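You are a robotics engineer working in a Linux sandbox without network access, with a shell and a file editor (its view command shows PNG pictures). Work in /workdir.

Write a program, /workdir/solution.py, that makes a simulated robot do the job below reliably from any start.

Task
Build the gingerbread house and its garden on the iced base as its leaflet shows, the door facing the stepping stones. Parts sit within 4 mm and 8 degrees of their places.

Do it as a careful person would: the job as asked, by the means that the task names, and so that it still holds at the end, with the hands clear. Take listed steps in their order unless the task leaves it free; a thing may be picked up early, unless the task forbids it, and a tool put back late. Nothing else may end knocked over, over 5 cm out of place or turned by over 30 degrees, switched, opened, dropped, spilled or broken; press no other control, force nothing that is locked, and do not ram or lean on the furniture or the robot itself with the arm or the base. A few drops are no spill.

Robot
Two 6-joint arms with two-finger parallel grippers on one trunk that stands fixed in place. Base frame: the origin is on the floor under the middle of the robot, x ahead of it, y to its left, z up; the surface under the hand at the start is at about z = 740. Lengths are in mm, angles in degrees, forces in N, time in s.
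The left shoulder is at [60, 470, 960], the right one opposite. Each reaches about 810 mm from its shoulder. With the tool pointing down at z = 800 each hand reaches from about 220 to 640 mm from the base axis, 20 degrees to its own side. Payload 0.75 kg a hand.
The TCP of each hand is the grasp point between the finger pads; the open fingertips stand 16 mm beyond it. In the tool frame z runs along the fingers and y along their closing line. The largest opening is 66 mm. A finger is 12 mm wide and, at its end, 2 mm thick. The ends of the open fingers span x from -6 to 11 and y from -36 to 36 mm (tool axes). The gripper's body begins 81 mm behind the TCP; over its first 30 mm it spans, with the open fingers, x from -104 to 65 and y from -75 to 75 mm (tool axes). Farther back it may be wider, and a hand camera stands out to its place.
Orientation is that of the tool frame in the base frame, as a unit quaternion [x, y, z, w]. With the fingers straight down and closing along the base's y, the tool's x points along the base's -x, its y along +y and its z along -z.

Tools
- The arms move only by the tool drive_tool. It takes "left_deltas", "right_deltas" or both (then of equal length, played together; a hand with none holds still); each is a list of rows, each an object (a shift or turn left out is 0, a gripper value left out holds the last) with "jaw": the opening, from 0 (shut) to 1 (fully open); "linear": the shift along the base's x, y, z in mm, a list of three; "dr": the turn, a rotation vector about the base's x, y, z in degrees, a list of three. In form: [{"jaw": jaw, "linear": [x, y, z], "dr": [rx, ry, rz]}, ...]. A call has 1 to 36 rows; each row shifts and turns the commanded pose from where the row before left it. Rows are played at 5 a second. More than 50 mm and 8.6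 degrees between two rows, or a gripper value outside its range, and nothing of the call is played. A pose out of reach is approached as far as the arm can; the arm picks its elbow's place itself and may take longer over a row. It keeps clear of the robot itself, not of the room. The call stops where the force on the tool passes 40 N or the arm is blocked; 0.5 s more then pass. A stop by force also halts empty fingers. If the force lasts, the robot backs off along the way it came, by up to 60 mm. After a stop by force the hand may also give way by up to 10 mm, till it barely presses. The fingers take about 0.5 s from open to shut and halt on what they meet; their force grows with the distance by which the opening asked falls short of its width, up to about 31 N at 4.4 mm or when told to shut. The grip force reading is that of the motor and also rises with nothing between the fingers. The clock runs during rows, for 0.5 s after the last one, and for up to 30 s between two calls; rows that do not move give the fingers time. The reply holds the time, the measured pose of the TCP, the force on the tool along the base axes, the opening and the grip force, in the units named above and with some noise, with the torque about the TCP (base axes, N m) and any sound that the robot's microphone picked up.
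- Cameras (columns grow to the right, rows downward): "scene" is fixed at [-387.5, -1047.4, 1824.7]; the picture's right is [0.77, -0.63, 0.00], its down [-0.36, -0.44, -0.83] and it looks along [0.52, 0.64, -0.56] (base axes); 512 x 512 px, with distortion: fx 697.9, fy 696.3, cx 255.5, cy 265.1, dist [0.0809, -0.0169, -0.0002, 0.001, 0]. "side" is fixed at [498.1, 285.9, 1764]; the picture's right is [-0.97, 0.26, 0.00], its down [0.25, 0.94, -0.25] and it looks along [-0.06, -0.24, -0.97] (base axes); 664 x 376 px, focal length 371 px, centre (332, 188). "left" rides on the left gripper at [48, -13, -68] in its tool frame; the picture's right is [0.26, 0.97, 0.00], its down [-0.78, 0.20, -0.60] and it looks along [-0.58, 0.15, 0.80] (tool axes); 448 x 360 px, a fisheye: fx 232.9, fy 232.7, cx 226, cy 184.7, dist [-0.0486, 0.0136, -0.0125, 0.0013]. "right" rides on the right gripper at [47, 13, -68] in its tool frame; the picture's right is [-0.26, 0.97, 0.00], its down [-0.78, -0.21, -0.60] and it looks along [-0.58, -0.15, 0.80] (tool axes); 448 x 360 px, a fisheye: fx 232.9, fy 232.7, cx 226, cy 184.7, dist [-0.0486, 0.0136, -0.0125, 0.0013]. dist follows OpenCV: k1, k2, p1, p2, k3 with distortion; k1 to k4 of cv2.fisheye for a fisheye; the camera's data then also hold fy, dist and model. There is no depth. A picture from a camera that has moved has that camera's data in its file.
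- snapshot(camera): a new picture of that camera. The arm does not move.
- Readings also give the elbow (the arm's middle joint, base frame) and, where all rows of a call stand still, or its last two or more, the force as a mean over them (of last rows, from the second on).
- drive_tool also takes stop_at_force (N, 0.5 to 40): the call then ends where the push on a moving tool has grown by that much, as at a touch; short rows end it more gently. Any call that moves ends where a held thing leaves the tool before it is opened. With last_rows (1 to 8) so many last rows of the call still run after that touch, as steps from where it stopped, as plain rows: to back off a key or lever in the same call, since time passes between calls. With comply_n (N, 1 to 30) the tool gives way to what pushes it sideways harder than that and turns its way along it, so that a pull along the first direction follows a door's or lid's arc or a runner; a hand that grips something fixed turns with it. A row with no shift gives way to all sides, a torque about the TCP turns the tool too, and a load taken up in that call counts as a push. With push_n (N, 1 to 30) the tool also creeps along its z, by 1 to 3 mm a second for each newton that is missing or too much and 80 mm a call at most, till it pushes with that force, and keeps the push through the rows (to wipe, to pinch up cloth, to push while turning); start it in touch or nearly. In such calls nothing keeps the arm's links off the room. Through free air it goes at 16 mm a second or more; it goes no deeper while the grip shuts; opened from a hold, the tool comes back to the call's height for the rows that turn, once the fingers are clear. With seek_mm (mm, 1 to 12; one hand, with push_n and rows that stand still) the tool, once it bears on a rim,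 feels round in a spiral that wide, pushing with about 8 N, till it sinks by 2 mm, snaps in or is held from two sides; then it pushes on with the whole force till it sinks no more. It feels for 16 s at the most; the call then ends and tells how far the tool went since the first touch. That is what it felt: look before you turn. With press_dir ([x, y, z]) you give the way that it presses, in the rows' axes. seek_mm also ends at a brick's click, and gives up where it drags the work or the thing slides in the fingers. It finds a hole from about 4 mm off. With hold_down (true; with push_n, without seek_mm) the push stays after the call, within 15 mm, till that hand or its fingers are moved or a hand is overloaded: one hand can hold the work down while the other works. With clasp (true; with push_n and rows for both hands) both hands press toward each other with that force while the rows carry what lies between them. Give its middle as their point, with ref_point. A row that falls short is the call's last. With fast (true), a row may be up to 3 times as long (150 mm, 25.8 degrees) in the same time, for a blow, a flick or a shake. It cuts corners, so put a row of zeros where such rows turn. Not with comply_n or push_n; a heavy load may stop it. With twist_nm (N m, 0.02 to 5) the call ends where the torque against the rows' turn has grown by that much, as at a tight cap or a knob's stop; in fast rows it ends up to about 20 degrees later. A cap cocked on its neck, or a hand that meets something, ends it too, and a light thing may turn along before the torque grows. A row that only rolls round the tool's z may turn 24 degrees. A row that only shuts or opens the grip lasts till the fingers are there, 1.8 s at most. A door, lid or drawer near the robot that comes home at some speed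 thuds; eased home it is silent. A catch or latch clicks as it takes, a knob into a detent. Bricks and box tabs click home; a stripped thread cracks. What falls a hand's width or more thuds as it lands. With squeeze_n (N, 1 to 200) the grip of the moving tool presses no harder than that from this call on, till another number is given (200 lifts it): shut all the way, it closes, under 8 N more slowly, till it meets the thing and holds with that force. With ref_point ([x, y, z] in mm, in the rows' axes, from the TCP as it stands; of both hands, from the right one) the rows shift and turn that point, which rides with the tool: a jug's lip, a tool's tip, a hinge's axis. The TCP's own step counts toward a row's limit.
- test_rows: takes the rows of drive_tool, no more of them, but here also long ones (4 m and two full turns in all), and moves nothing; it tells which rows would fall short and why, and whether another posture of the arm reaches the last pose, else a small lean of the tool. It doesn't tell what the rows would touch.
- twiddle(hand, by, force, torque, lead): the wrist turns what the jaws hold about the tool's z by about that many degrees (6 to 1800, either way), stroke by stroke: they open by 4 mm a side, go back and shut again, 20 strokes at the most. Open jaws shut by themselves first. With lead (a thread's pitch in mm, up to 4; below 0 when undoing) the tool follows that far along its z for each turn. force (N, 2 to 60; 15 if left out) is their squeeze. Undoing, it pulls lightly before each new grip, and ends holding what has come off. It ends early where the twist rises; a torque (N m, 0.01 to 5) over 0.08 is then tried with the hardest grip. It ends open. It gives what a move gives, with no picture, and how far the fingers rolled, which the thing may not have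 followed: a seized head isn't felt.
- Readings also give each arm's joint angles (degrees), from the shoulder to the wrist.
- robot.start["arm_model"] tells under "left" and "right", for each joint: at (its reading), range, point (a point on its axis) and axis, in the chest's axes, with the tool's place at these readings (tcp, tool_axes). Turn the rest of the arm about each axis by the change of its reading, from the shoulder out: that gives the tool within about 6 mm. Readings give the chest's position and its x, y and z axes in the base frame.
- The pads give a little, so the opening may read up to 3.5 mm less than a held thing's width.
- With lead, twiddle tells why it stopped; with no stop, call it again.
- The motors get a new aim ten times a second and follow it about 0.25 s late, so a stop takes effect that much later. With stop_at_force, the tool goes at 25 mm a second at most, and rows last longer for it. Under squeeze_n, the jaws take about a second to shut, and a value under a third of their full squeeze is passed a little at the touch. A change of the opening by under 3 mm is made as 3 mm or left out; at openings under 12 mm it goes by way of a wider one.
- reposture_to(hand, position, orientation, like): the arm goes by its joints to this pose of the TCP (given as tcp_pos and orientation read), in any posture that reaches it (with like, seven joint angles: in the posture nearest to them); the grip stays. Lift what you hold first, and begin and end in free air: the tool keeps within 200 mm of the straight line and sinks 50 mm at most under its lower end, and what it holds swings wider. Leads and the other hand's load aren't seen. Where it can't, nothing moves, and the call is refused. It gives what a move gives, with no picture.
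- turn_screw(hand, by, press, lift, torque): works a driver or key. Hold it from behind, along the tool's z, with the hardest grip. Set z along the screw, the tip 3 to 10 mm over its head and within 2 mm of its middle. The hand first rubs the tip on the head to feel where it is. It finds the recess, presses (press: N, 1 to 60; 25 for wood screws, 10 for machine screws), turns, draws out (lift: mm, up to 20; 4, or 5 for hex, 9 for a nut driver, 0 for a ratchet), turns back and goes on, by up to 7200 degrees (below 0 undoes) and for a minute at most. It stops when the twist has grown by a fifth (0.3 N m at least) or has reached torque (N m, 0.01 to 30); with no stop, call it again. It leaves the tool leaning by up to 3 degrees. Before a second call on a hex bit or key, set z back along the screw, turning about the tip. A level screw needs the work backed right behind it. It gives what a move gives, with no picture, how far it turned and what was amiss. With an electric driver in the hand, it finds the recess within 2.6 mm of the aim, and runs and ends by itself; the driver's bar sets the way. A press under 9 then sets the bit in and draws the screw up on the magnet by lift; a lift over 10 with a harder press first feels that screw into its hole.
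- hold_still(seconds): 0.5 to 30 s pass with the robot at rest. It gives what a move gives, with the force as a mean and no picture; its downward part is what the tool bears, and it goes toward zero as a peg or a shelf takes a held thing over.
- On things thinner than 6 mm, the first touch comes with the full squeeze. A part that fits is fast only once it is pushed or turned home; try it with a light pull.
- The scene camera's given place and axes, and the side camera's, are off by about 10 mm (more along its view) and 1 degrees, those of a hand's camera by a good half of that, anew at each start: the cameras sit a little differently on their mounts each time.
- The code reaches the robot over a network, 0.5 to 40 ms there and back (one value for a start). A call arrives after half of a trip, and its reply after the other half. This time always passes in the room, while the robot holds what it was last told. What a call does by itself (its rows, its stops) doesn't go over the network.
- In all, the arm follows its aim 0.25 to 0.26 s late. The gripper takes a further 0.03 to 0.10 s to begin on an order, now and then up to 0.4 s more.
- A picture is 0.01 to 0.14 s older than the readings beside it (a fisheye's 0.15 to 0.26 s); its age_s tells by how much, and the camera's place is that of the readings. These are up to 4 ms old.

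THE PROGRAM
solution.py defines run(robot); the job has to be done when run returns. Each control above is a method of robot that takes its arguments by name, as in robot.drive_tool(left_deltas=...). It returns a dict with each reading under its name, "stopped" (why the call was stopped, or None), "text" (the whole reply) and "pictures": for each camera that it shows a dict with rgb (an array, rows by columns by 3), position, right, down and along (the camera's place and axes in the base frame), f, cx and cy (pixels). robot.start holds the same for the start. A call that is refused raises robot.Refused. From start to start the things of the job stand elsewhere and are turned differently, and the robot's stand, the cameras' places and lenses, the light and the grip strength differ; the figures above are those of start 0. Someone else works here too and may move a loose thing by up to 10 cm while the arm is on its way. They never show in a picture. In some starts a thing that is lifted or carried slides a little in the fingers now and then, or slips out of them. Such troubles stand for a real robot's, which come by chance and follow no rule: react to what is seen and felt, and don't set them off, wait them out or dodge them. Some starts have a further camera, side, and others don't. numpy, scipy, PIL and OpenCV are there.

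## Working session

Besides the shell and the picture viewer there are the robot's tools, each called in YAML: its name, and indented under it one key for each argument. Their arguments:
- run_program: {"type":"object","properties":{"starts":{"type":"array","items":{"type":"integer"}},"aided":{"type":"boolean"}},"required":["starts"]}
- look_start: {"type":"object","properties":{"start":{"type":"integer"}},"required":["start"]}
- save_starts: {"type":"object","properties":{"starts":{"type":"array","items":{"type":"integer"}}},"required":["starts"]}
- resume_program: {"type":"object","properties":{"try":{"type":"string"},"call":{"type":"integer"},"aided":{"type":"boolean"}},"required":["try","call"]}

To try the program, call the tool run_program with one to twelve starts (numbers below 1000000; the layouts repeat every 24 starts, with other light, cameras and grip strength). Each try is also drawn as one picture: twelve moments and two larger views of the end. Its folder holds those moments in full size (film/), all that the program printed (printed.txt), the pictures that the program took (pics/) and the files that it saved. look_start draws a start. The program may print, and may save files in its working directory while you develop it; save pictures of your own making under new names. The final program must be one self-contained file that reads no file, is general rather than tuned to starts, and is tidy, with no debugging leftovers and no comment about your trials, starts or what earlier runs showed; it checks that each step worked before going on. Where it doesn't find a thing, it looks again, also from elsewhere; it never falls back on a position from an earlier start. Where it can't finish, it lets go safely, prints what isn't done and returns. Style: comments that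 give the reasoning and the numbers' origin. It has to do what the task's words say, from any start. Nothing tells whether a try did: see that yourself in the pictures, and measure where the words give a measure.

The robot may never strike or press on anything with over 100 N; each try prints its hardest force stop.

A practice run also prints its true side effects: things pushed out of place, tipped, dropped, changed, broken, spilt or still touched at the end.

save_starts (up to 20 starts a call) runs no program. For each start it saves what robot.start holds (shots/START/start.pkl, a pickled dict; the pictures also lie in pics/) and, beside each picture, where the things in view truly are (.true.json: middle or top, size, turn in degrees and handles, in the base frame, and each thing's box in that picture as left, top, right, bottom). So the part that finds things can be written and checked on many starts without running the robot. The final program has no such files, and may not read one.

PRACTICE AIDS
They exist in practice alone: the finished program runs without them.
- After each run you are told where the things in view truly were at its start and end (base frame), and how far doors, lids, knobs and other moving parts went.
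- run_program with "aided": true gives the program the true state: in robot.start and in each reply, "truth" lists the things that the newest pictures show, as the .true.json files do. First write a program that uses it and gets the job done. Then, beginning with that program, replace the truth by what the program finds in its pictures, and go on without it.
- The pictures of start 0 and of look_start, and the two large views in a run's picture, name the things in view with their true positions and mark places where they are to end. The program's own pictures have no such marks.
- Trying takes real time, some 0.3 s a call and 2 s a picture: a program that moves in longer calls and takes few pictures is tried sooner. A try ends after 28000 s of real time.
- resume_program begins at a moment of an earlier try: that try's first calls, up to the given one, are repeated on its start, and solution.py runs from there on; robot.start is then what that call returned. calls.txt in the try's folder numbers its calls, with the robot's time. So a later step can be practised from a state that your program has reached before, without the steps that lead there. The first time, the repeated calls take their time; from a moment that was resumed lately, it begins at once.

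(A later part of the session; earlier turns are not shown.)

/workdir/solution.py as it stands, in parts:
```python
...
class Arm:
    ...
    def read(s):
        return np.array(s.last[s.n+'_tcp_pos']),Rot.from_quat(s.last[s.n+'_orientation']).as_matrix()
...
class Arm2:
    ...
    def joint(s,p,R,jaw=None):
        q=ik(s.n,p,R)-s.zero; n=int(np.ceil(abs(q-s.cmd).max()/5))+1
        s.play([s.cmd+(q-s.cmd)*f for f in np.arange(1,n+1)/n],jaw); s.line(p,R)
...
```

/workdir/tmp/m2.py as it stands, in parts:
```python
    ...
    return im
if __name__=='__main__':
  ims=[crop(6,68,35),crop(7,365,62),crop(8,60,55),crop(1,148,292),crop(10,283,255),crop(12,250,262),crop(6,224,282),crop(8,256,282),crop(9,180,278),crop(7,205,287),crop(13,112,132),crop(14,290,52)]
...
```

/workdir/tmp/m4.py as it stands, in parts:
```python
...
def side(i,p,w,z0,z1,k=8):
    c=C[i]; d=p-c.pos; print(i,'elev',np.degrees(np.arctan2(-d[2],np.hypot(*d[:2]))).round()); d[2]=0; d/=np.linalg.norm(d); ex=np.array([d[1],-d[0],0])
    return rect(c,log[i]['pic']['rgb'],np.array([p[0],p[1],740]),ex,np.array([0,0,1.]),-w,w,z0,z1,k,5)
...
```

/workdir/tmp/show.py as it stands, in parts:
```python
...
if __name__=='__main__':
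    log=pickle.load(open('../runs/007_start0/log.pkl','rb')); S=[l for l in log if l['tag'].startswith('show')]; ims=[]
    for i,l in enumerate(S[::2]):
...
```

View /workdir/tmp/a.png

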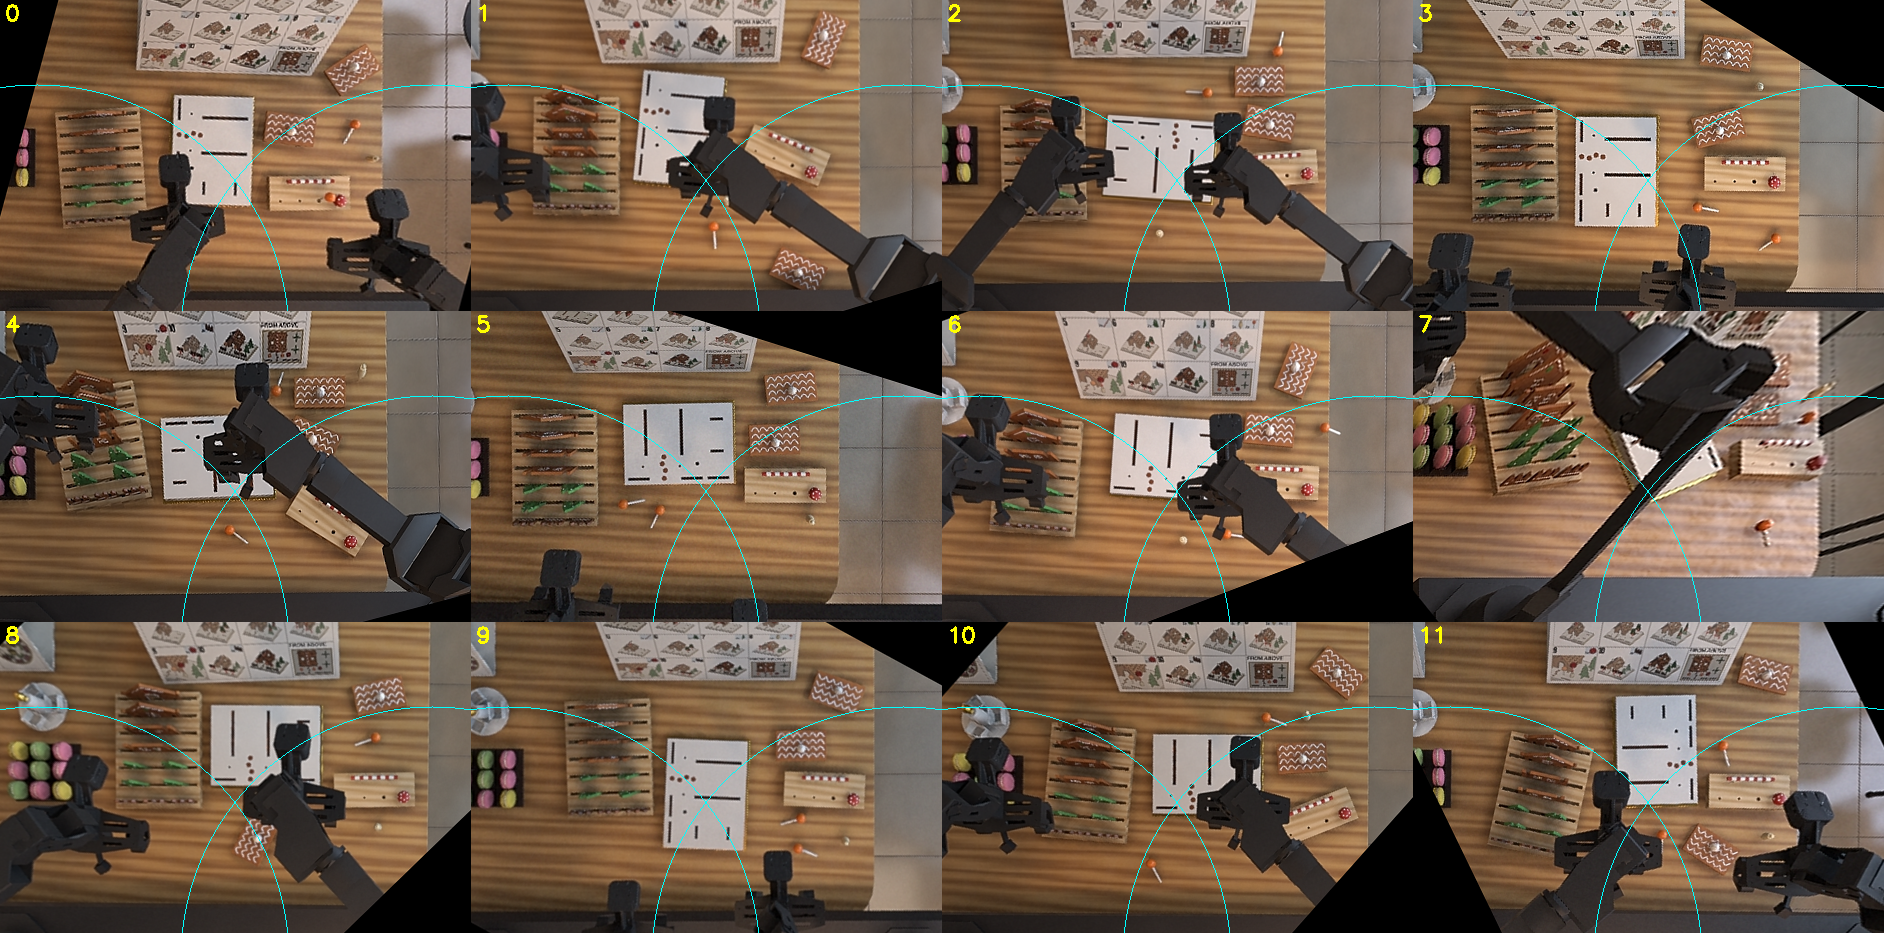

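View /workdir/tmp/b.png

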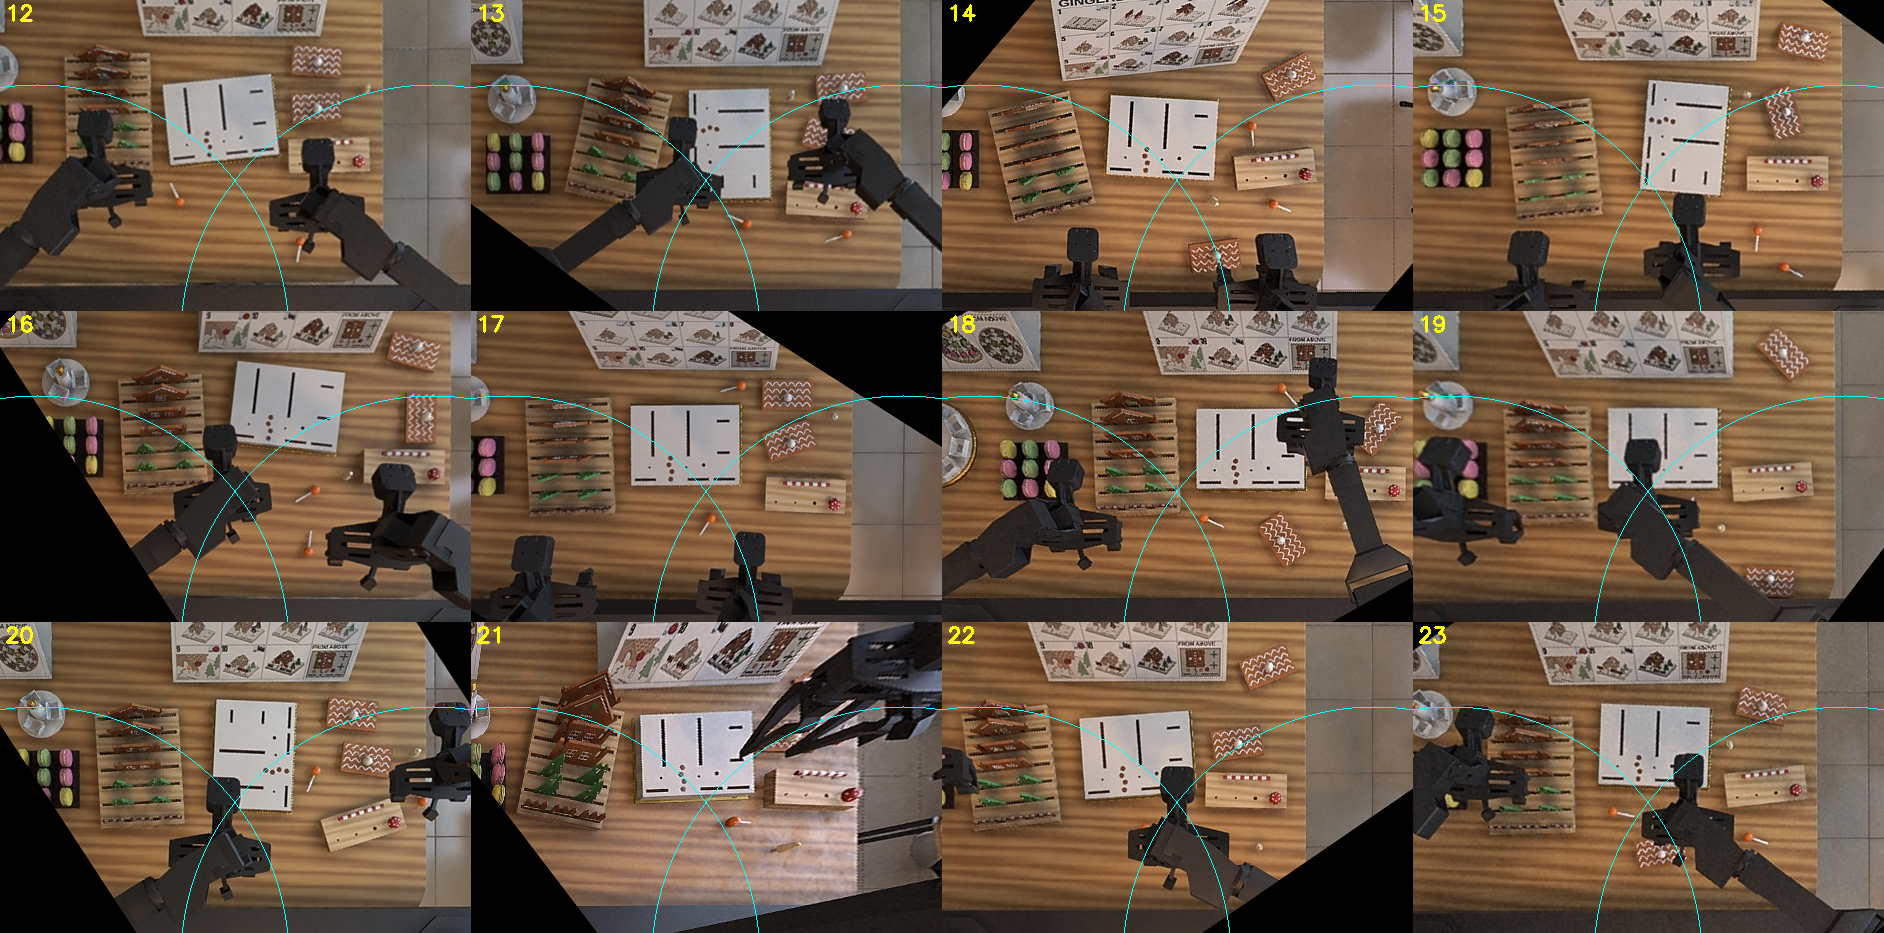

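```bash
cd /workdir/tmp; cat > m6.py <<'E'
from show import *
log=pickle.load(open('../runs/007_start0/log.pkl','rb'))
print([(i,l['tag'],l['hand'][0]) for i,l in enumerate(log)])
ids=[i for i,l in enumerate(log) if l['tag'].startswith(('hand','finger'))]
ims=[]
for i in ids[:12]:
    im=(255*(log[i]['pic']['rgb'][...,::-1]/255)**.6).astype(np.uint8).copy(); cv2.putText(im,str(i),(5,20),0,.7,(0,255,255),2); ims.append(im)
while len(ims)%4: ims.append(ims[0]*0)
cv2.imwrite('a.png',np.vstack([np.hstack(ims[i:i+4]) for i in range(0,len(ims),4)]))
E
python3 m6.py; cat e4.py | head -30
```

```text
[(0, 'finger', 'l'), (1, 'finger', 'l'), (2, 'finger', 'l'), (3, 'finger', 'l'), (4, 'finger', 'l'), (5, 'finger', 'l'), (6, 'finger', 'r'), (7, 'finger', 'r'), (8, 'finger', 'r'), (9, 'finger', 'r'), (10, 'finger', 'r'), (11, 'finger', 'r'), (12, 'hand', 'r'), (13, 'hand', 'r'), (14, 'hand', 'r'), (15, 'hand', 'r'), (16, 'hand', 'r'), (17, 'above chocolate fence', 'l'), (18, 'pre chocolate fence', 'l'), (19, 'grip chocolate fence', 'l'), (20, 'held chocolate fence', 'l'), (21, 'show chocolate fence', 'r'), (22, 'show chocolate fence', 'r'), (23, 'above footed tree half', 'l'), (24, 'pre footed tree half', 'l'), (25, 'grip footed tree half', 'l'), (26, 'held footed tree half', 'l'), (27, 'show footed tree half', 'r'), (28, 'show footed tree half', 'r'), (29, 'above pointed tree half', 'l'), (30, 'pre pointed tree half', 'l'), (31, 'grip pointed tree half', 'l'), (32, 'held pointed tree half', 'l'), (33, 'show pointed tree half', 'r'), (34, 'show pointed tree half', 'r'), (35, 'above side wall', 'l'), (36, 'pre side wall', 'l'), (37, 'grip side wall', 'l'), (38, 'held side wall', 'l'), (39, 'show side wall', 'r'), (40, 'show side wall', 'r'), (41, 'above window gable', 'l'), (42, 'pre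 window gable', 'l'), (43, 'grip window gable', 'l'), (44, 'held window gable', 'l'), (45, 'show window gable', 'r'), (46, 'show window gable', 'r'), (47, 'above door gable', 'l'), (48, 'pre door gable', 'l'), (49, 'grip door gable', 'l'), (50, 'held door gable', 'l'), (51, 'show door gable', 'r'), (52, 'show door gable', 'r')]
def run(robot):
    L,R=Arm2(robot,'left'),Arm2(robot,'right')
    try: main(robot,L,R)
    finally: L.save()
def main(robot,L,R):
    R.sync([330,-250,950],tool(40,0)); L.sync([350,200,950],tool(-40,0))
    for A,h in ((L,-45),(R,50)):
        A.joint([470,30,830],tool(h,15))
        for g in (66,50,35,20,8,0):
            A.jaw(g); A.snap('finger')
        A.jaw(66); A.line([330,-250*SIDE[A.n],950],tool(h,0))
    a=np.array([.58,0,-.81])
    def show(tag,rolls=(0,),z=-35):
        for roll in rolls:
            L.joint([380,20,900],tool(0,0,roll))
            R.joint([380,-75,900+z],tool(90,52,0)@rz(0))
            R.snap(tag)
        R.joint([330,-250,950],tool(40,0))
    L.jaw(20)
    for roll in (0,-45,-90,45,90):
        L.joint([380,70,880],tool(0,0,roll)); R.joint([380,-90,930],tool(80,50,0)); R.snap('hand')
    R.joint([330,-250,950],tool(40,0))
    T=robot.start['truth']; drop=[[270,420],[270,340],[270,270],[270,200],[285,120],[285,20]]
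    for k,(name,i,dy) in enumerate((('chocolate fence',0,0),('footed tree half',0,0),('pointed tree half',0,0),('side wall',0,0),('window gable',0,0),('door gable',0,0))):
        t=[t for t in T if t['name']==name][i]; top=t['foot_top_z'][1]; p=np.array([*t['centre'][:2],top-2]); Rg=tool(t['yaw'],0)
        L.joint(p+[0,0,60],Rg,jaw=22/66); L.snap('above '+name); L.line(p+[0,0,15],Rg,fix=2); L.line(p,Rg,step=5,fix=3); say(name,L.true()[0]-p); L.snap('pre '+name)
        L.jaw(0); L.snap('grip '+name); L.line(p+[0,0,25],Rg,step=5); L.line([*p[:2],940],Rg)
        L.joint([380,30,930],tool(-180+0,0) if 0 else tool(0,0)); L.snap('held '+name)
        for tz,tl in ((885,58),(905,45)):
            R.joint([385,-62,tz],tool(80,tl,0)); R.snap('show '+name)
```

View /workdir/tmp/a.png

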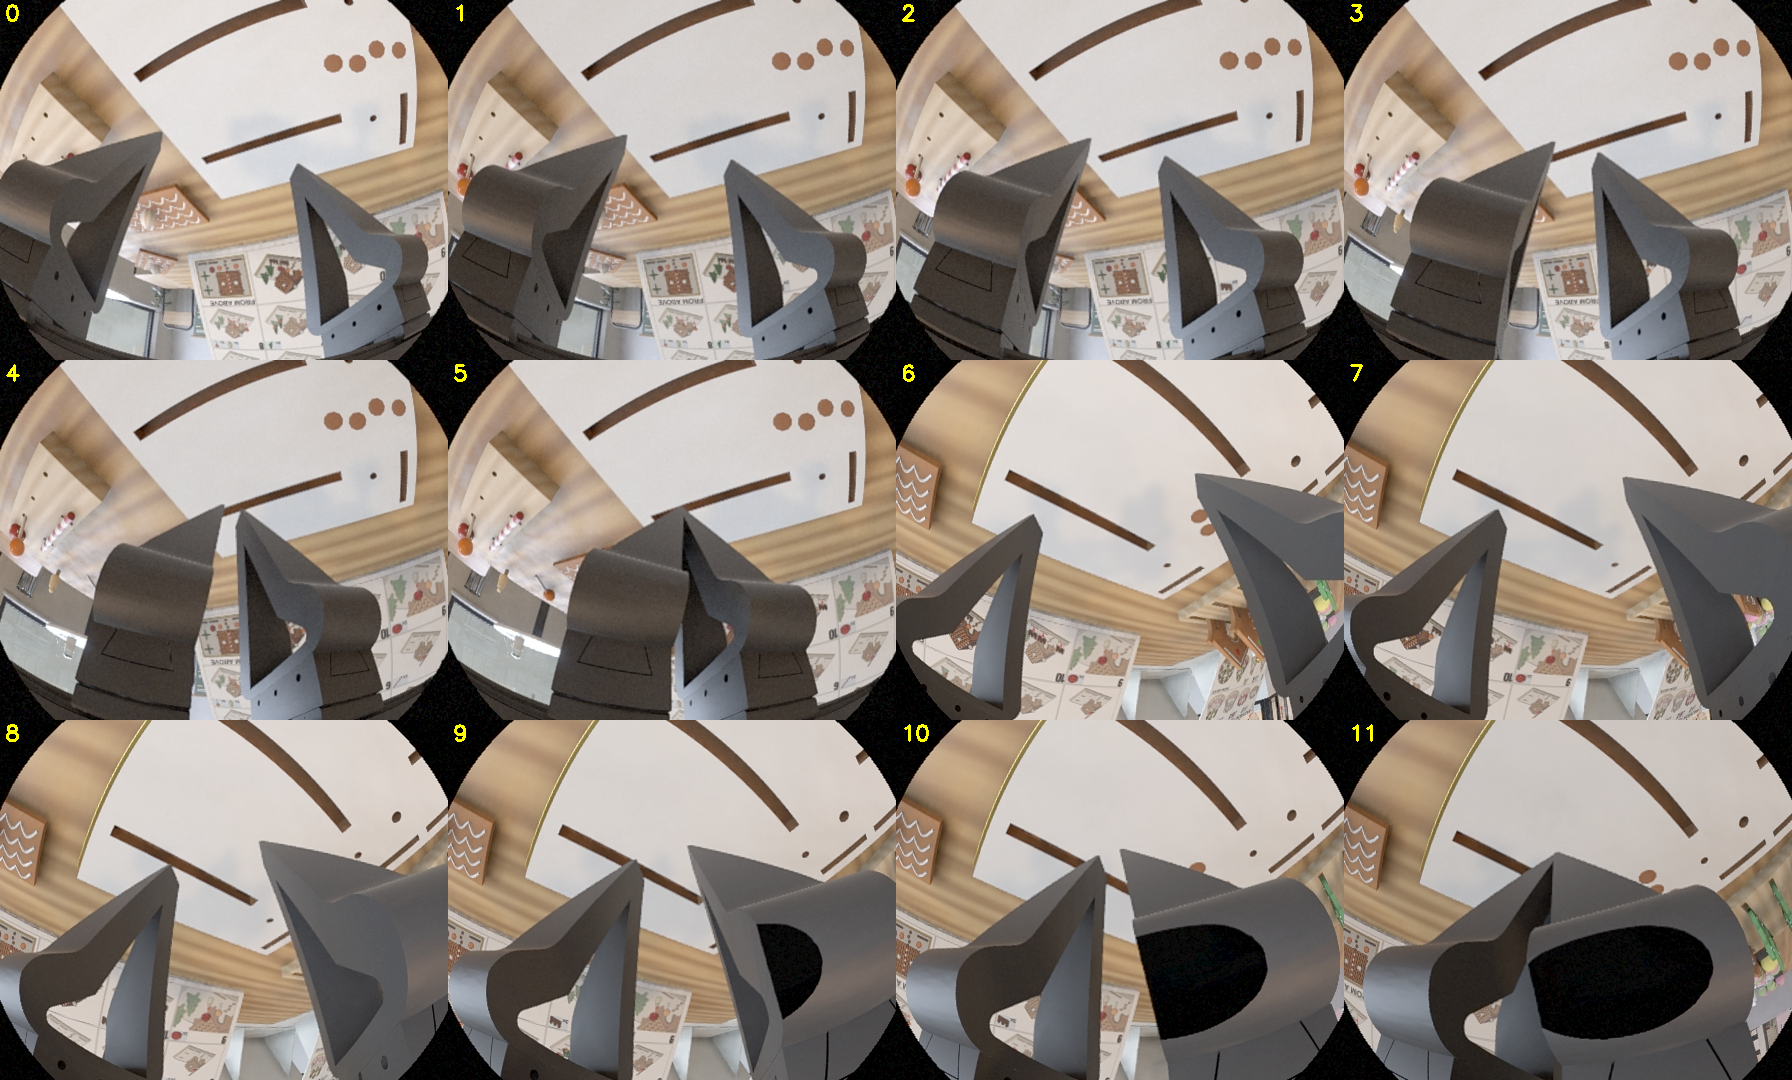

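```bash
cd /workdir/tmp; cat > m6.py <<'E'
from show import *
log=pickle.load(open('../runs/007_start0/log.pkl','rb'))
ids=[12,13,14,15,16,21,39,45,20,26,38,44]
ims=[]
for i in ids[:12]:
    im=(255*(log[i]['pic']['rgb'][...,::-1]/255)**.6).astype(np.uint8).copy(); cv2.putText(im,str(i),(5,20),0,.7,(0,255,255),2); ims.append(im)
while len(ims)%4: ims.append(ims[0]*0)
cv2.imwrite('a.png',np.vstack([np.hstack(ims[i:i+4]) for i in range(0,len(ims),4)]))
E
python3 m6.py; ls ../runs/007_start0/film | head -20
```

```text
00_0s.png
01_21s.png
02_43s.png
03_67s.png
04_97s.png
05_122s.png
06_156s.png
07_199s.png
08_252s.png
09_318s.png
10_401s.png
11_488s.png
```

View /workdir/tmp/a.png

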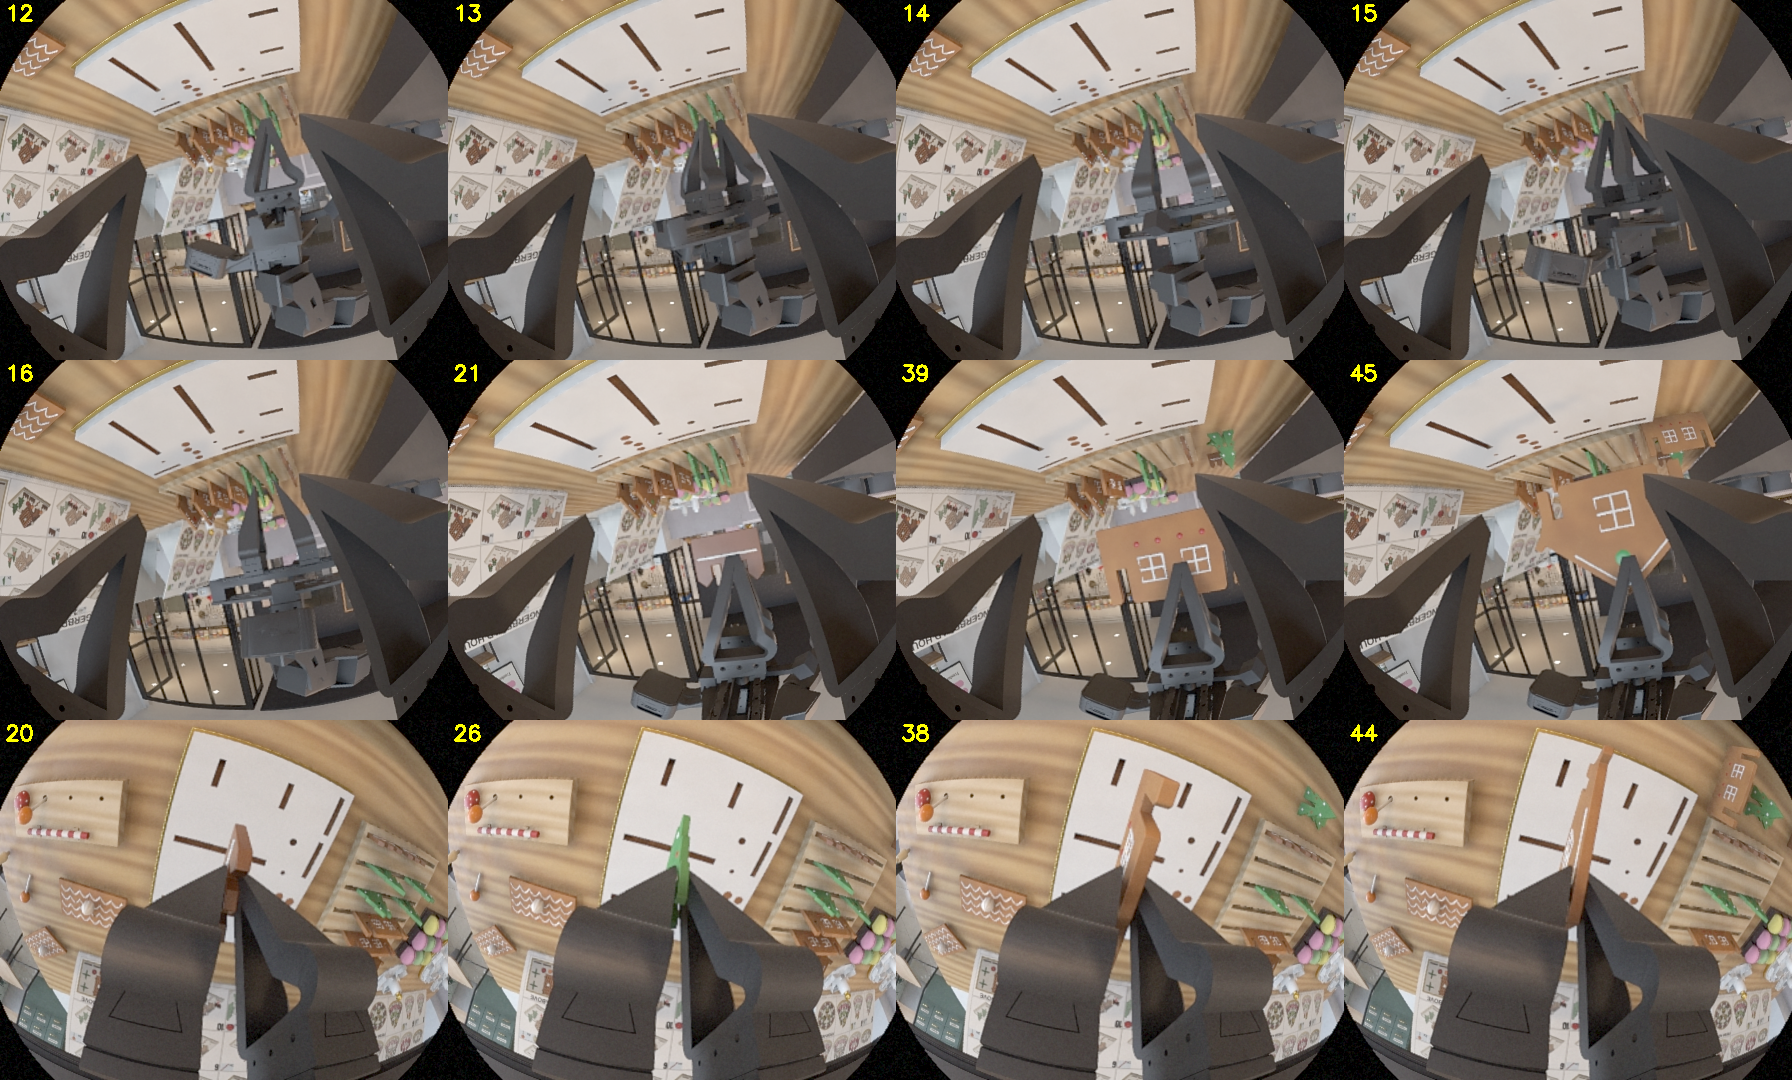

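```bash
mkdir -p /workdir/src; cd /workdir/src; cat > a_maths.py <<'E'
"""Build the gingerbread house and its garden on the iced base, in the leaflet's order.

Units are mm, degrees and N. A pose is a 4x4 matrix; most helpers take whole stacks of them.
"""
import itertools

import cv2
import numpy as np
from scipy import ndimage
from scipy.spatial.transform import Rotation

TABLE = 740.0   # height of the table top, from the task
X, Y, Z = np.eye(3)


class Trouble(Exception):
    """A step did not work out; the caller looks again and tries anew."""


# ---------------------------------------------------------------------------------------------
# Poses
# ---------------------------------------------------------------------------------------------

def shift(x=0.0, y=0.0, z=0.0):
    x, y, z = np.broadcast_arrays(x, y, z)
    pose = np.tile(np.eye(4), x.shape + (1, 1))
    pose[..., :3, 3] = np.stack([x, y, z], -1)
    return pose


def turn(axis, angle):
    """Rotation about axis 0, 1 or 2 (x, y or z)."""
    angle = np.radians(angle)
    pose = np.tile(np.eye(4), np.shape(angle) + (1, 1))
    i, j = (axis + 1) % 3, (axis + 2) % 3
    pose[..., i, i] = pose[..., j, j] = np.cos(angle)
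    pose[..., j, i] = np.sin(angle)
    pose[..., i, j] = -np.sin(angle)
    return pose


def flat(x, y, yaw, z=TABLE):
    return shift(x, y, z) @ turn(2, yaw)


def inverse(pose):
    out = np.array(pose)
    out[..., :3, :3] = np.swapaxes(pose[..., :3, :3], -1, -2)
    out[..., :3, 3] = -np.einsum('...ij,...j->...i', out[..., :3, :3], pose[..., :3, 3])
    return out


def apply(pose, points):
    """Points (n, 3) carried by one pose or by each pose of a stack; a single point works too."""
    points = np.asarray(points, float)
    if points.ndim == 1:
        return pose[..., :3, :3] @ points + pose[..., :3, 3]
    return points @ np.swapaxes(pose[..., :3, :3], -1, -2) + pose[..., None, :3, 3]


def nudge(step):
    """The pose for a shift step[:3] and a rotation vector step[3:]."""
    pose = shift(*step[:3])
    pose[:3, :3] = cv2.Rodrigues(np.radians(np.array(step[3:], float)))[0]
    return pose


def difference(a, b):
    """Shift and rotation vector, in the outer frame's axes, that lead from pose a to pose b."""
    rotation = Rotation.from_matrix(b[:3, :3] @ a[:3, :3].T).as_rotvec(degrees=True)
    return np.r_[b[:3, 3] - a[:3, 3], rotation]


def moved(pose, step):
    """The pose shifted by step[:3] and turned about its own origin by step[3:] (outer axes)."""
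    out = np.array(pose)
    out[..., :3, 3] += step[:3]
    if len(step) > 3:
        out[..., :3, :3] = nudge(step)[:3, :3] @ pose[..., :3, :3]
    return out


def raised(pose, height):
    return moved(pose, height * Z)


def norm(v):
    return np.linalg.norm(v, axis=-1)


def unit(v):
    return v / np.maximum(norm(v), 1e-9)[..., None]


def angle_between(a, b):
    return np.degrees(np.arccos(np.clip((unit(a) * unit(b)).sum(-1), -1, 1)))


def heading(v):
    return np.degrees(np.arctan2(v[..., 1], v[..., 0]))


def yaw_of(pose):
    return heading(pose[..., :3, 0])


def wrap(angle):
    return (angle + 180.0) % 360.0 - 180.0


def grid(*axes):
    """All combinations of the axes' values, as one flat array per axis."""
    return [a.ravel() for a in np.meshgrid(*axes, indexing='ij')]


def span(low, high, step):
    return np.arange(low, high + step / 2, step)


def aim(bearing, tilt=0.0, roll=0.0):
    """Tool orientation: fingers `tilt` off straight down, pointing out along `bearing`."""
    return turn(2, bearing) @ turn(1, 180.0 - np.asarray(tilt)) @ turn(2, roll)
E
cat > b_kin.py <<'E'


# ---------------------------------------------------------------------------------------------
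# Kinematics (link lengths and joint ranges as robot.start["arm_model"] gives them)
# ---------------------------------------------------------------------------------------------

UPPER_ARM = np.array([59.55, 0.0, 300.0])
FOREARM, HAND = 300.0, 199.74
# The ranges less a few degrees, since a reading can be 4 degrees off the true angle. The wrist
# stays bent by 14 degrees or more: straight, it is singular and the two rolls would whirl.
JOINT_LOW = np.array([-100.0, -75.0, 14.0, -150.0, 14.0, -168.0])
JOINT_HIGH = np.array([170.0, 66.0, 170.0, 150.0, 120.0, 168.0])


class Chain:
    """One arm's joints: waist, shoulder, elbow, forearm roll, wrist bend, tool roll."""

    def __init__(self, name):
        self.sign = 1.0 if name == 'right' else -1.0
        self.shoulder = np.array([60.0, -470.0 * self.sign, 960.0])

    def links(self, q):
        """The frame after each joint, and last the tool's."""
        q = np.moveaxis(np.asarray(q, float), -1, 0)
        frames = [shift(*self.shoulder) @ turn(2, self.sign * q[0])]
        for step in (turn(1, q[1]), shift(*UPPER_ARM) @ turn(1, q[2]),
                     shift(z=FOREARM) @ turn(2, self.sign * q[3]), turn(1, q[4]),
                     turn(2, self.sign * q[5]), shift(z=HAND)):
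            frames.append(frames[-1] @ step)
        return frames

    def forward(self, q):
        return self.links(q)[-1]

    def jacobian(self, q, point=None):
        """Shift (mm) of a point on the tool and turn (degrees), per degree of each joint."""
        frames = self.links(q)
        point = frames[-1][:3, 3] if point is None else point
        axes = np.array([f[:3, k] * (self.sign if k == 2 else 1.0)
                         for f, k in zip(frames, (2, 1, 1, 2, 1, 2))])
        levers = point - np.array([f[:3, 3] for f in frames[:6]])
        return np.vstack([np.radians(np.cross(axes, levers)).T, axes.T])

    def solve(self, pose):
        """Joint angles (elbow up) for tool poses; beyond reach the elbow comes out straight."""
        wrist = pose[..., :3, 3] - HAND * pose[..., :3, 2] - self.shoulder
        upper, far = norm(UPPER_ARM), norm(wrist)
        crank = np.degrees(np.arctan2(UPPER_ARM[0], UPPER_ARM[2]))

        def corner(a, b, opposite):
            cosine = (a * a + b * b - opposite * opposite) / (2 * a * b)
            return np.degrees(np.arccos(np.clip(cosine, -1, 1)))

        waist = heading(wrist)
        shoulder = angle_between(wrist, Z) - corner(upper, far, FOREARM) - crank
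        elbow = 180.0 - corner(upper, FOREARM, far) + crank
        rest = inverse(turn(2, waist) @ turn(1, shoulder + elbow)) @ pose
        return np.stack([self.sign * waist, shoulder, elbow, self.sign * heading(rest[..., :3, 2]),
                         angle_between(rest[..., :3, 2], Z),
                         self.sign * np.degrees(np.arctan2(rest[..., 2, 1], -rest[..., 2, 0]))], -1)

    def slack(self, pose):
        """Degrees left to the nearest joint limit; below 0 the pose is out of reach."""
        q = self.solve(pose)
        return np.minimum(q - JOINT_LOW - [0, 0, 6, 0, 0, 0], JOINT_HIGH - q).min(-1)
E
cat > c_shapes.py <<'E'


# ---------------------------------------------------------------------------------------------
# The kit's shapes, measured on close-up pictures of its parts
# ---------------------------------------------------------------------------------------------

class Solid:
    """An outline in x and z, either `thick` along y or, without that, spun about z."""
    CELL, RIM = 0.5, 45.0   # the distance map's cell size and how far it extends past the outline

    def __init__(self, half, thick=None):
        half = np.array(half, float)
        self.half, self.thick = half, thick
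        self.outline = np.vstack([half, [p * [-1, 1] for p in half[::-1] if p[0] > 0]])
        self.low, high = self.outline.min(0) - self.RIM, self.outline.max(0) + self.RIM
        inside = np.zeros(np.ceil((high - self.low) / self.CELL).astype(int)[::-1], np.uint8)
        corners = np.round((self.outline - self.low) / self.CELL * 16).astype(np.int32)
        cv2.fillPoly(inside, [corners], 1, shift=4)
        outward, inward = (cv2.distanceTransform(m, cv2.DIST_L2, 5) for m in (1 - inside, inside))
        self.map = (outward - np.maximum(inward - 1, 0)) * self.CELL
        width, bottom, top = half[:, 0].max(), half[:, 1].min(), half[:, 1].max()
        self.centre = np.array([0.0, 0.0, (bottom + top) / 2])
        self.size = np.array([width, thick / 2 if thick else width, (top - bottom) / 2])

    def planar(self, x, z):
        """Distance from the outline, negative inside; never more than about RIM."""
        rows, columns = self.map.shape
        i = np.clip((z - self.low[1]) / self.CELL + 0.5, 0, rows - 1).astype(np.intp)
        j = np.clip((x - self.low[0]) / self.CELL + 0.5, 0, columns - 1).astype(np.intp)
        return self.map[i, j]

    def distance(self, p):
        if self.thick is None:
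            return self.planar(np.hypot(p[..., 0], p[..., 1]), p[..., 2])
        a, b = self.planar(p[..., 0], p[..., 2]), np.abs(p[..., 1]) - self.thick / 2
        return np.hypot(np.maximum(a, 0), np.maximum(b, 0)) + np.minimum(np.maximum(a, b), 0)


def box(x, y, z):
    return Solid([(x / 2, 0), (x / 2, z)], y)


# Each kind is a list of solids in one frame: origin in the middle of its underside, z up.
BALL, BALL_RADIUS = 51.5, 11.5   # a lollipop's ball: height of its middle over the stick's end
SOLIDS = {
    'wall': [Solid([(54, 0), (54, 60), (45.6, 60), (44.1, 57), (44.1, 32), (35.9, 32), (35.9, 57),
                    (34.4, 60)], 7)],
    'window gable': [Solid([(36.4, 0), (37.9, 3), (37.9, 23.3), (46.1, 23.3), (46.1, 3), (47.6, 0),
                            (55.5, 0), (55.5, 20), (59.5, 34), (66.8, 42.5), (61.5, 46),
                            (56, 42.3), (0, 90)], 7)],
    'footed tree': [Solid([(15, 0), (15, 9), (26, 9), (15.5, 31), (20.3, 31), (11, 49.5),
                           (15, 49.5), (8.5, 66), (3.6, 53), (3.6, 38)], 6)],
    'pointed tree': [Solid([(3.6, 29.5), (3.6, 3), (5.1, 0), (26, 0), (15.5, 22), (20.3, 22),
                            (11, 40.5), (15, 40.5), (0, 74)], 6)],
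    'fence': [Solid([(25, 0), (25, 32), (19.35, 38), (13.7, 32), (13.7, 21), (5.65, 21),
                     (5.65, 32), (0, 38)], 6)],
    'roof': [box(73, 120, 6), Solid([(9.3, 6), (9.3, 20), (6.5, 25), (0, 31)])],
    'candy stick': [Solid([(4.5, -56), (4.5, 56)])],
    'lollipop': [Solid([(1.2, 0), (2.3, 1.5)] + [
        (BALL_RADIUS * np.sin(a), BALL - BALL_RADIUS * np.cos(a))
        for a in np.linspace(0.2, np.pi, 16)])],
    'stem': [Solid([(3.6, 0), (3.6, 9), (8.6, 9), (9.3, 14), (6.3, 33), (3.8, 33), (3.8, 40),
                    (2.3, 42.6)])],
    'cap': [Solid([(14.5, 0), (13.6, 5), (9, 13)])],
    'base': [box(268, 200, 2), box(256, 188, 18)],
    'rack': [box(277, 198, 16)],
    'block': [box(80, 194, 20)],
}
SOLIDS['door gable'] = [Solid([(0, 39), (6.3, 37.3), (10.8, 32.8), (12.5, 26.5), (12.5, 0)]
                              + [tuple(p) for p in SOLIDS['window gable'][0].half], 7)]
PLATES = ('wall', 'window gable', 'door gable', 'footed tree', 'pointed tree', 'fence')

# The base: x toward the trees, -y toward the fences. Slots (x, y, size in x and y) and holes
# (x, y, radius) are 9 mm deep and leave a part 0.6 mm of play to each side.
BASE_TOP, SLOT_DEPTH = 18.0, 9.0
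SLOTS = [(-77, 28, 8.2, 109.3), (7, 28, 8.2, 109.3), (90, 57, 31.3, 7.2), (90, -18, 31.3, 7.2),
         (-95, -81, 51.3, 7.2), (30, -81, 51.3, 7.2), (92, -81, 51.3, 7.2)]
HOLES = [(-85, -52, 2.8), (2, -52, 2.8), (43, -47, 4.4)]
STONES = [(-35, -30, 6.1), (-39, -46, 6.1), (-32, -62, 6.1), (-35, -80, 6.1)]
SUNK = BASE_TOP - SLOT_DEPTH
PITCH = 40.4   # of the gables' slopes
# A roof lies on the slopes with its eave in the gables' hooks, scallops hanging down.
ROOF_SEAT = shift(56, 0, BASE_TOP + 42.3) @ turn(1, PITCH) @ shift(-36.5)

# The leaflet, picture by picture: what goes where on the base. The order within a picture is free.
LEAFLET = [
    [('wall', flat(x, 28, 90, SUNK)) for x in (-77, 7)],
    [('window gable', flat(-35, 68, 0, BASE_TOP)), ('door gable', flat(-35, -12, 0, BASE_TOP))],
    [('roof', flat(-35, 28, yaw, 0) @ ROOF_SEAT) for yaw in (0, 180)],
    [('candy stick', shift(-35, 28, BASE_TOP + 97) @ turn(0, 90))],
    [('footed tree', flat(90, y, 0, SUNK)) for y in (57, -18)],
    [('pointed tree', flat(90, y, 90, BASE_TOP)) for y in (57, -18)],
    [('stem', shift(43, -47, SUNK))] + [('lollipop', shift(x, -52, SUNK)) for x in (-85, 2)],
    [('cap', shift(43, -47, SUNK + 33))],
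    [('fence', flat(x, -81, 0, SUNK)) for x in (-95, 30, 92)],
]


def distance_to(kind, pose, points):
    local = (points - pose[:3, 3]) @ pose[:3, :3]
    return np.min([solid.distance(local) for solid in SOLIDS[kind]], axis=0)


# ---------------------------------------------------------------------------------------------
# The hand as a cloud of balls (x, y, z, radius in the tool frame)
# ---------------------------------------------------------------------------------------------

TIP_X, TIP_Z, TIP_HALF = 3.3, 15.5, 5.4   # middle and half width of a fingertip's edge


def finger_balls():
    """A finger is a wedge that widens by 0.3 and thickens by 0.36 mm for each mm from its tip."""
    balls = []
    for depth in (1, 3, 6, 10, 14, 19, 25, 32, 40, 50, 60, 72, 85):
        grown = min(depth, 68)
        radius, half = 1 + 0.14 * grown, TIP_HALF + 0.3 * grown
        for x in np.linspace(radius - half, half - radius, 4):
            balls.append((TIP_X - 0.03 * grown + x, 0.08 * grown + radius, TIP_Z - depth, radius))
    return np.array(balls)


FINGER = finger_balls()
BODY = np.array([(0, y, -97, 21) for y in span(-57, 57, 19)]                     # rail
                + [(0, 0, z, 34) for z in (-125, -160, -195)]                    # motor, wrist
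                + [(-45, 0, -122, 20), (-80, -6, -116, 26), (-80, 6, -116, 26)]  # housing
                + [(50, y, -73, 14) for y in (-13, 13)] + [(35, 0, -95, 16)])    # camera


def hand_balls(gap):
    finger = FINGER + [0, gap / 2, 0, 0]
    return np.vstack([finger, finger * [1, -1, 1, 1], BODY])
E
cd ..; cat > build.py <<'E'
import glob,sys
parts=sorted(glob.glob('/workdir/src/*.py'))
src=''.join(open(p).read() for p in parts)
open('/workdir/tmp/lib.py','w').write(src)
if len(sys.argv)>1:
    extra=''.join(open(f).read() for f in sys.argv[1:] if f!='final')
    open('/workdir/solution.py','w').write(src+extra)
E
python3 build.py; cd tmp; cat > st1.py <<'E'
from lib import *
import json,time
np.set_printoptions(precision=1,suppress=True,linewidth=200)
CH={n:Chain(n) for n in('left','right')}
def clear(tools,gap,obs):
    B=hand_balls(gap); P=apply(tools,B[:,:3]); c=(P[...,2]-B[:,3]).min(-1)
    for k,T in obs: c=np.minimum(c,(distance_to(k,T,P)-B[:,3]).min(-1))
    return c
def grasps(kind):
    pad=shift(-TIP_X,0,-9)
    if kind in PLATES:
        zs={'wall':[48],'window gable':[74],'door gable':[74],'footed tree':[30],'pointed tree':[52],'fence':[26]}[kind]
        z,t,f=grid(zs,span(-55,55,5),[0,180]); return shift(0,0,z)@aim(0,t,f)@pad,14
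    if kind=='roof':
        b,t,f=grid(span(0,345,15),span(0,50,10),[0,180]); return shift(0,0,17)@aim(b,t,f)@shift(-TIP_X,0,-11),26
    if kind=='candy stick':
        t,f=grid(span(-50,50,5),[0,180]); return turn(0,-90)@aim(90,t,f)@shift(-TIP_X,0,-13),16
    h={'lollipop':BALL,'stem':22,'cap':5}[kind]; ts=span(30,50,5) if kind=='lollipop' else span(0,45,5)
    b,t,f=grid(span(0,345,15),ts,[0,180]); return shift(0,0,h)@aim(b,t,f)@shift(-TIP_X,0,-11),{'lollipop':29,'stem':24,'cap':34}[kind]
obs=[('base',np.eye(4))]; TG=[]
for step in LEAFLET:
    for i,(k,T) in enumerate(step):
        g,gap=grasps(k); o=obs+[s for j,s in enumerate(step) if j<i]; c=clear(T@g,gap,o); good=c>(0 if k=='candy stick' else 3)
        tl=angle_between((T@g)[:,:3,2],-Z); TG.append((k,(T@g)[good],tl[good]))
        print(k,T[:3,3],good.sum(),'/',len(g),'best',c.max().round(1), (np.round(np.degrees(np.arcsin((T@g)[good][:,0,2]))).tolist()[::1] if k in('fence',) else ''))
    obs+=step
def feas(B,arms,maxtilt=90):
    out=[]
    for k,t,tl in TG:
        t=t[tl<=maxtilt+.1] if k not in('lollipop','roof') else t
        m=[]
        for n in ('left','right'):
            W=B[:,None]@t; m.append((np.minimum(CH[n].slack(W),CH[n].slack(raised(W,35)))>0).any(1))
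        out.append(m[0]|m[1] if arms=='any' else m[0] if k in PLATES else m[1])
    return np.array(out)
if __name__=='__main__':
  xs,ys=span(270,600,30),span(240,-300,-30)[:0]; ys=np.arange(240,-301,-30.)
  for arms in('fixed','any'):
    rows=[]
    for yaw in(0,90,180,-90):
        x,y=grid(xs[::-1],ys); f=feas(flat(x,y,yaw,TABLE),arms,40); miss=(~f).sum(0).reshape(len(xs),len(ys))
        rows.append([''.join('#' if m==0 else str(min(m,9)) for m in r) for r in miss])
    print(arms,'yaw 0,90,180,-90; y 240..-300')
    for i,x in enumerate(xs[::-1]): print(int(x),'  '.join(r[i] for r in rows))
E
time python3 st1.py
```

```text
wall [-77.  28.   9.] 46 / 46 best 25.6 
wall [ 7. 28.  9.] 46 / 46 best 25.6 
window gable [-35.  68.  18.] 46 / 46 best 13.0 
door gable [-35. -12.  18.] 46 / 46 best 13.0 
roof [-6.8 28.  84. ] 279 / 288 best 14.4 
roof [-63.2  28.   84. ] 283 / 288 best 21.1 
candy stick [-35.  28. 115.] 42 / 42 best 2.9 
footed tree [90. 57.  9.] 28 / 46 best 10.5 
footed tree [ 90. -18.   9.] 30 / 46 best 10.5 
pointed tree [90. 57. 18.] 0 / 46 best -2.9 
pointed tree [ 90. -18.  18.] 0 / 46 best -2.9 
stem [ 43. -47.   9.] 150 / 480 best 8.4 
lollipop [-85. -52.   9.] 69 / 240 best 13.1 
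lollipop [  2. -52.   9.] 68 / 240 best 14.9 
cap [ 43. -47.  42.] 128 / 480 best 10.7 
fence [-95. -81.   9.] 11 / 46 best 8.9 [30.0, 35.0, 35.0, 40.0, 40.0, 45.0, 45.0, 50.0, 50.0, 55.0, 55.0]
fence [ 30. -81.   9.] 9 / 46 best 5.0 [-20.0, -15.0, -15.0, -10.0, -10.0, -5.0, -5.0, 0.0, 0.0]
fence [ 92. -81.   9.] 36 / 46 best 10.4 [-55.0, -55.0, -50.0, -50.0, -45.0, -45.0, -40.0, -40.0, -35.0, -35.0, -30.0, -30.0, -25.0, -25.0, -20.0, -20.0, -15.0, -15.0, -10.0, -10.0, -5.0, -5.0, 0.0, 0.0, 5.0, 5.0, 10.0, 10.0, 15.0, 15.0, 20.0, 20.0, 25.0, 25.0, 30.0, 35.0]
fixed yaw 0,90,180,-90; y 240..-300
600 9999999999999999999  9999999999999999999  9999999999999999999  9999999999999999999
570 9999999999999999999  9999999999999999999  9999999999999999999  9999999999999999999
540 9999999899999999999  9999999999999999999  9999999999999999999  9999778899999999999
510 9897998898899999999  9999999999999999999  9999999889999999999  9997666689999999999
480 8877677767889999999  9999988899999999999  9999996878999999999  9976665667889999999
450 8765555567788999999  9999987798778999999  9999976577899999999  9965655556788999999
420 8665434557788899999  9999887666557899999  9999865566889999999  9755555455678999999
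390 7654323456778899999  9999876655557799999  8887855556677999999  9655445444567899999
360 7653222446678899999  8999866544456779999  8877545556667899999  7555443433567799999
330 7532222345678889999  8898755433446678999  8776444555657899999  6555443333467789999
300 6532222244668889999  8887655333444678899  8766444444455899999  6555443233456778999
270 5322222234667889999  8877554333444667899  7766444443455789999  6555443223366778999
any yaw 0,90,180,-90; y 240..-300
600 8889989999998664434  7777899999999999998  5566788999989877666  4455568778866655555
570 4789888899866443333  7777778889999999877  5555577778777775544  3335555557653344322
540 2347887777644333322  5556667777999976654  3335556665574444433  3333334453333223222
510 2234777766443332222  5555566666679754332  3333355555334444333  2233333233322222222
480 2223356644333322222  4445555555655322222  3333333533333443333  2223322222222222222
450 2222334343333222222  3344444454433222222  3333333333333333333  2222222222222222222
420 2222232323332222222  3333333333332222222  2333333333333333333  2222222222222222222
390 2222222222322222222  3332232222322222222  2222333333333333332  2222222222222222222
360 2222222222222222222  2322222222222222222  2222223333333333322  2222222222222222222
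330 2222222222222222222  2222222222222222222  2222222333333332222  2222222222222222222
300 2222222222222222223  2222222222222222222  2222222223333322222  2222222222222222222
270 2222222222222222223  2222222222222222222  2222222222333222222  2222222222232222222
real	0m6.177s
user	0m5.758s
sys	0m0.522s
```

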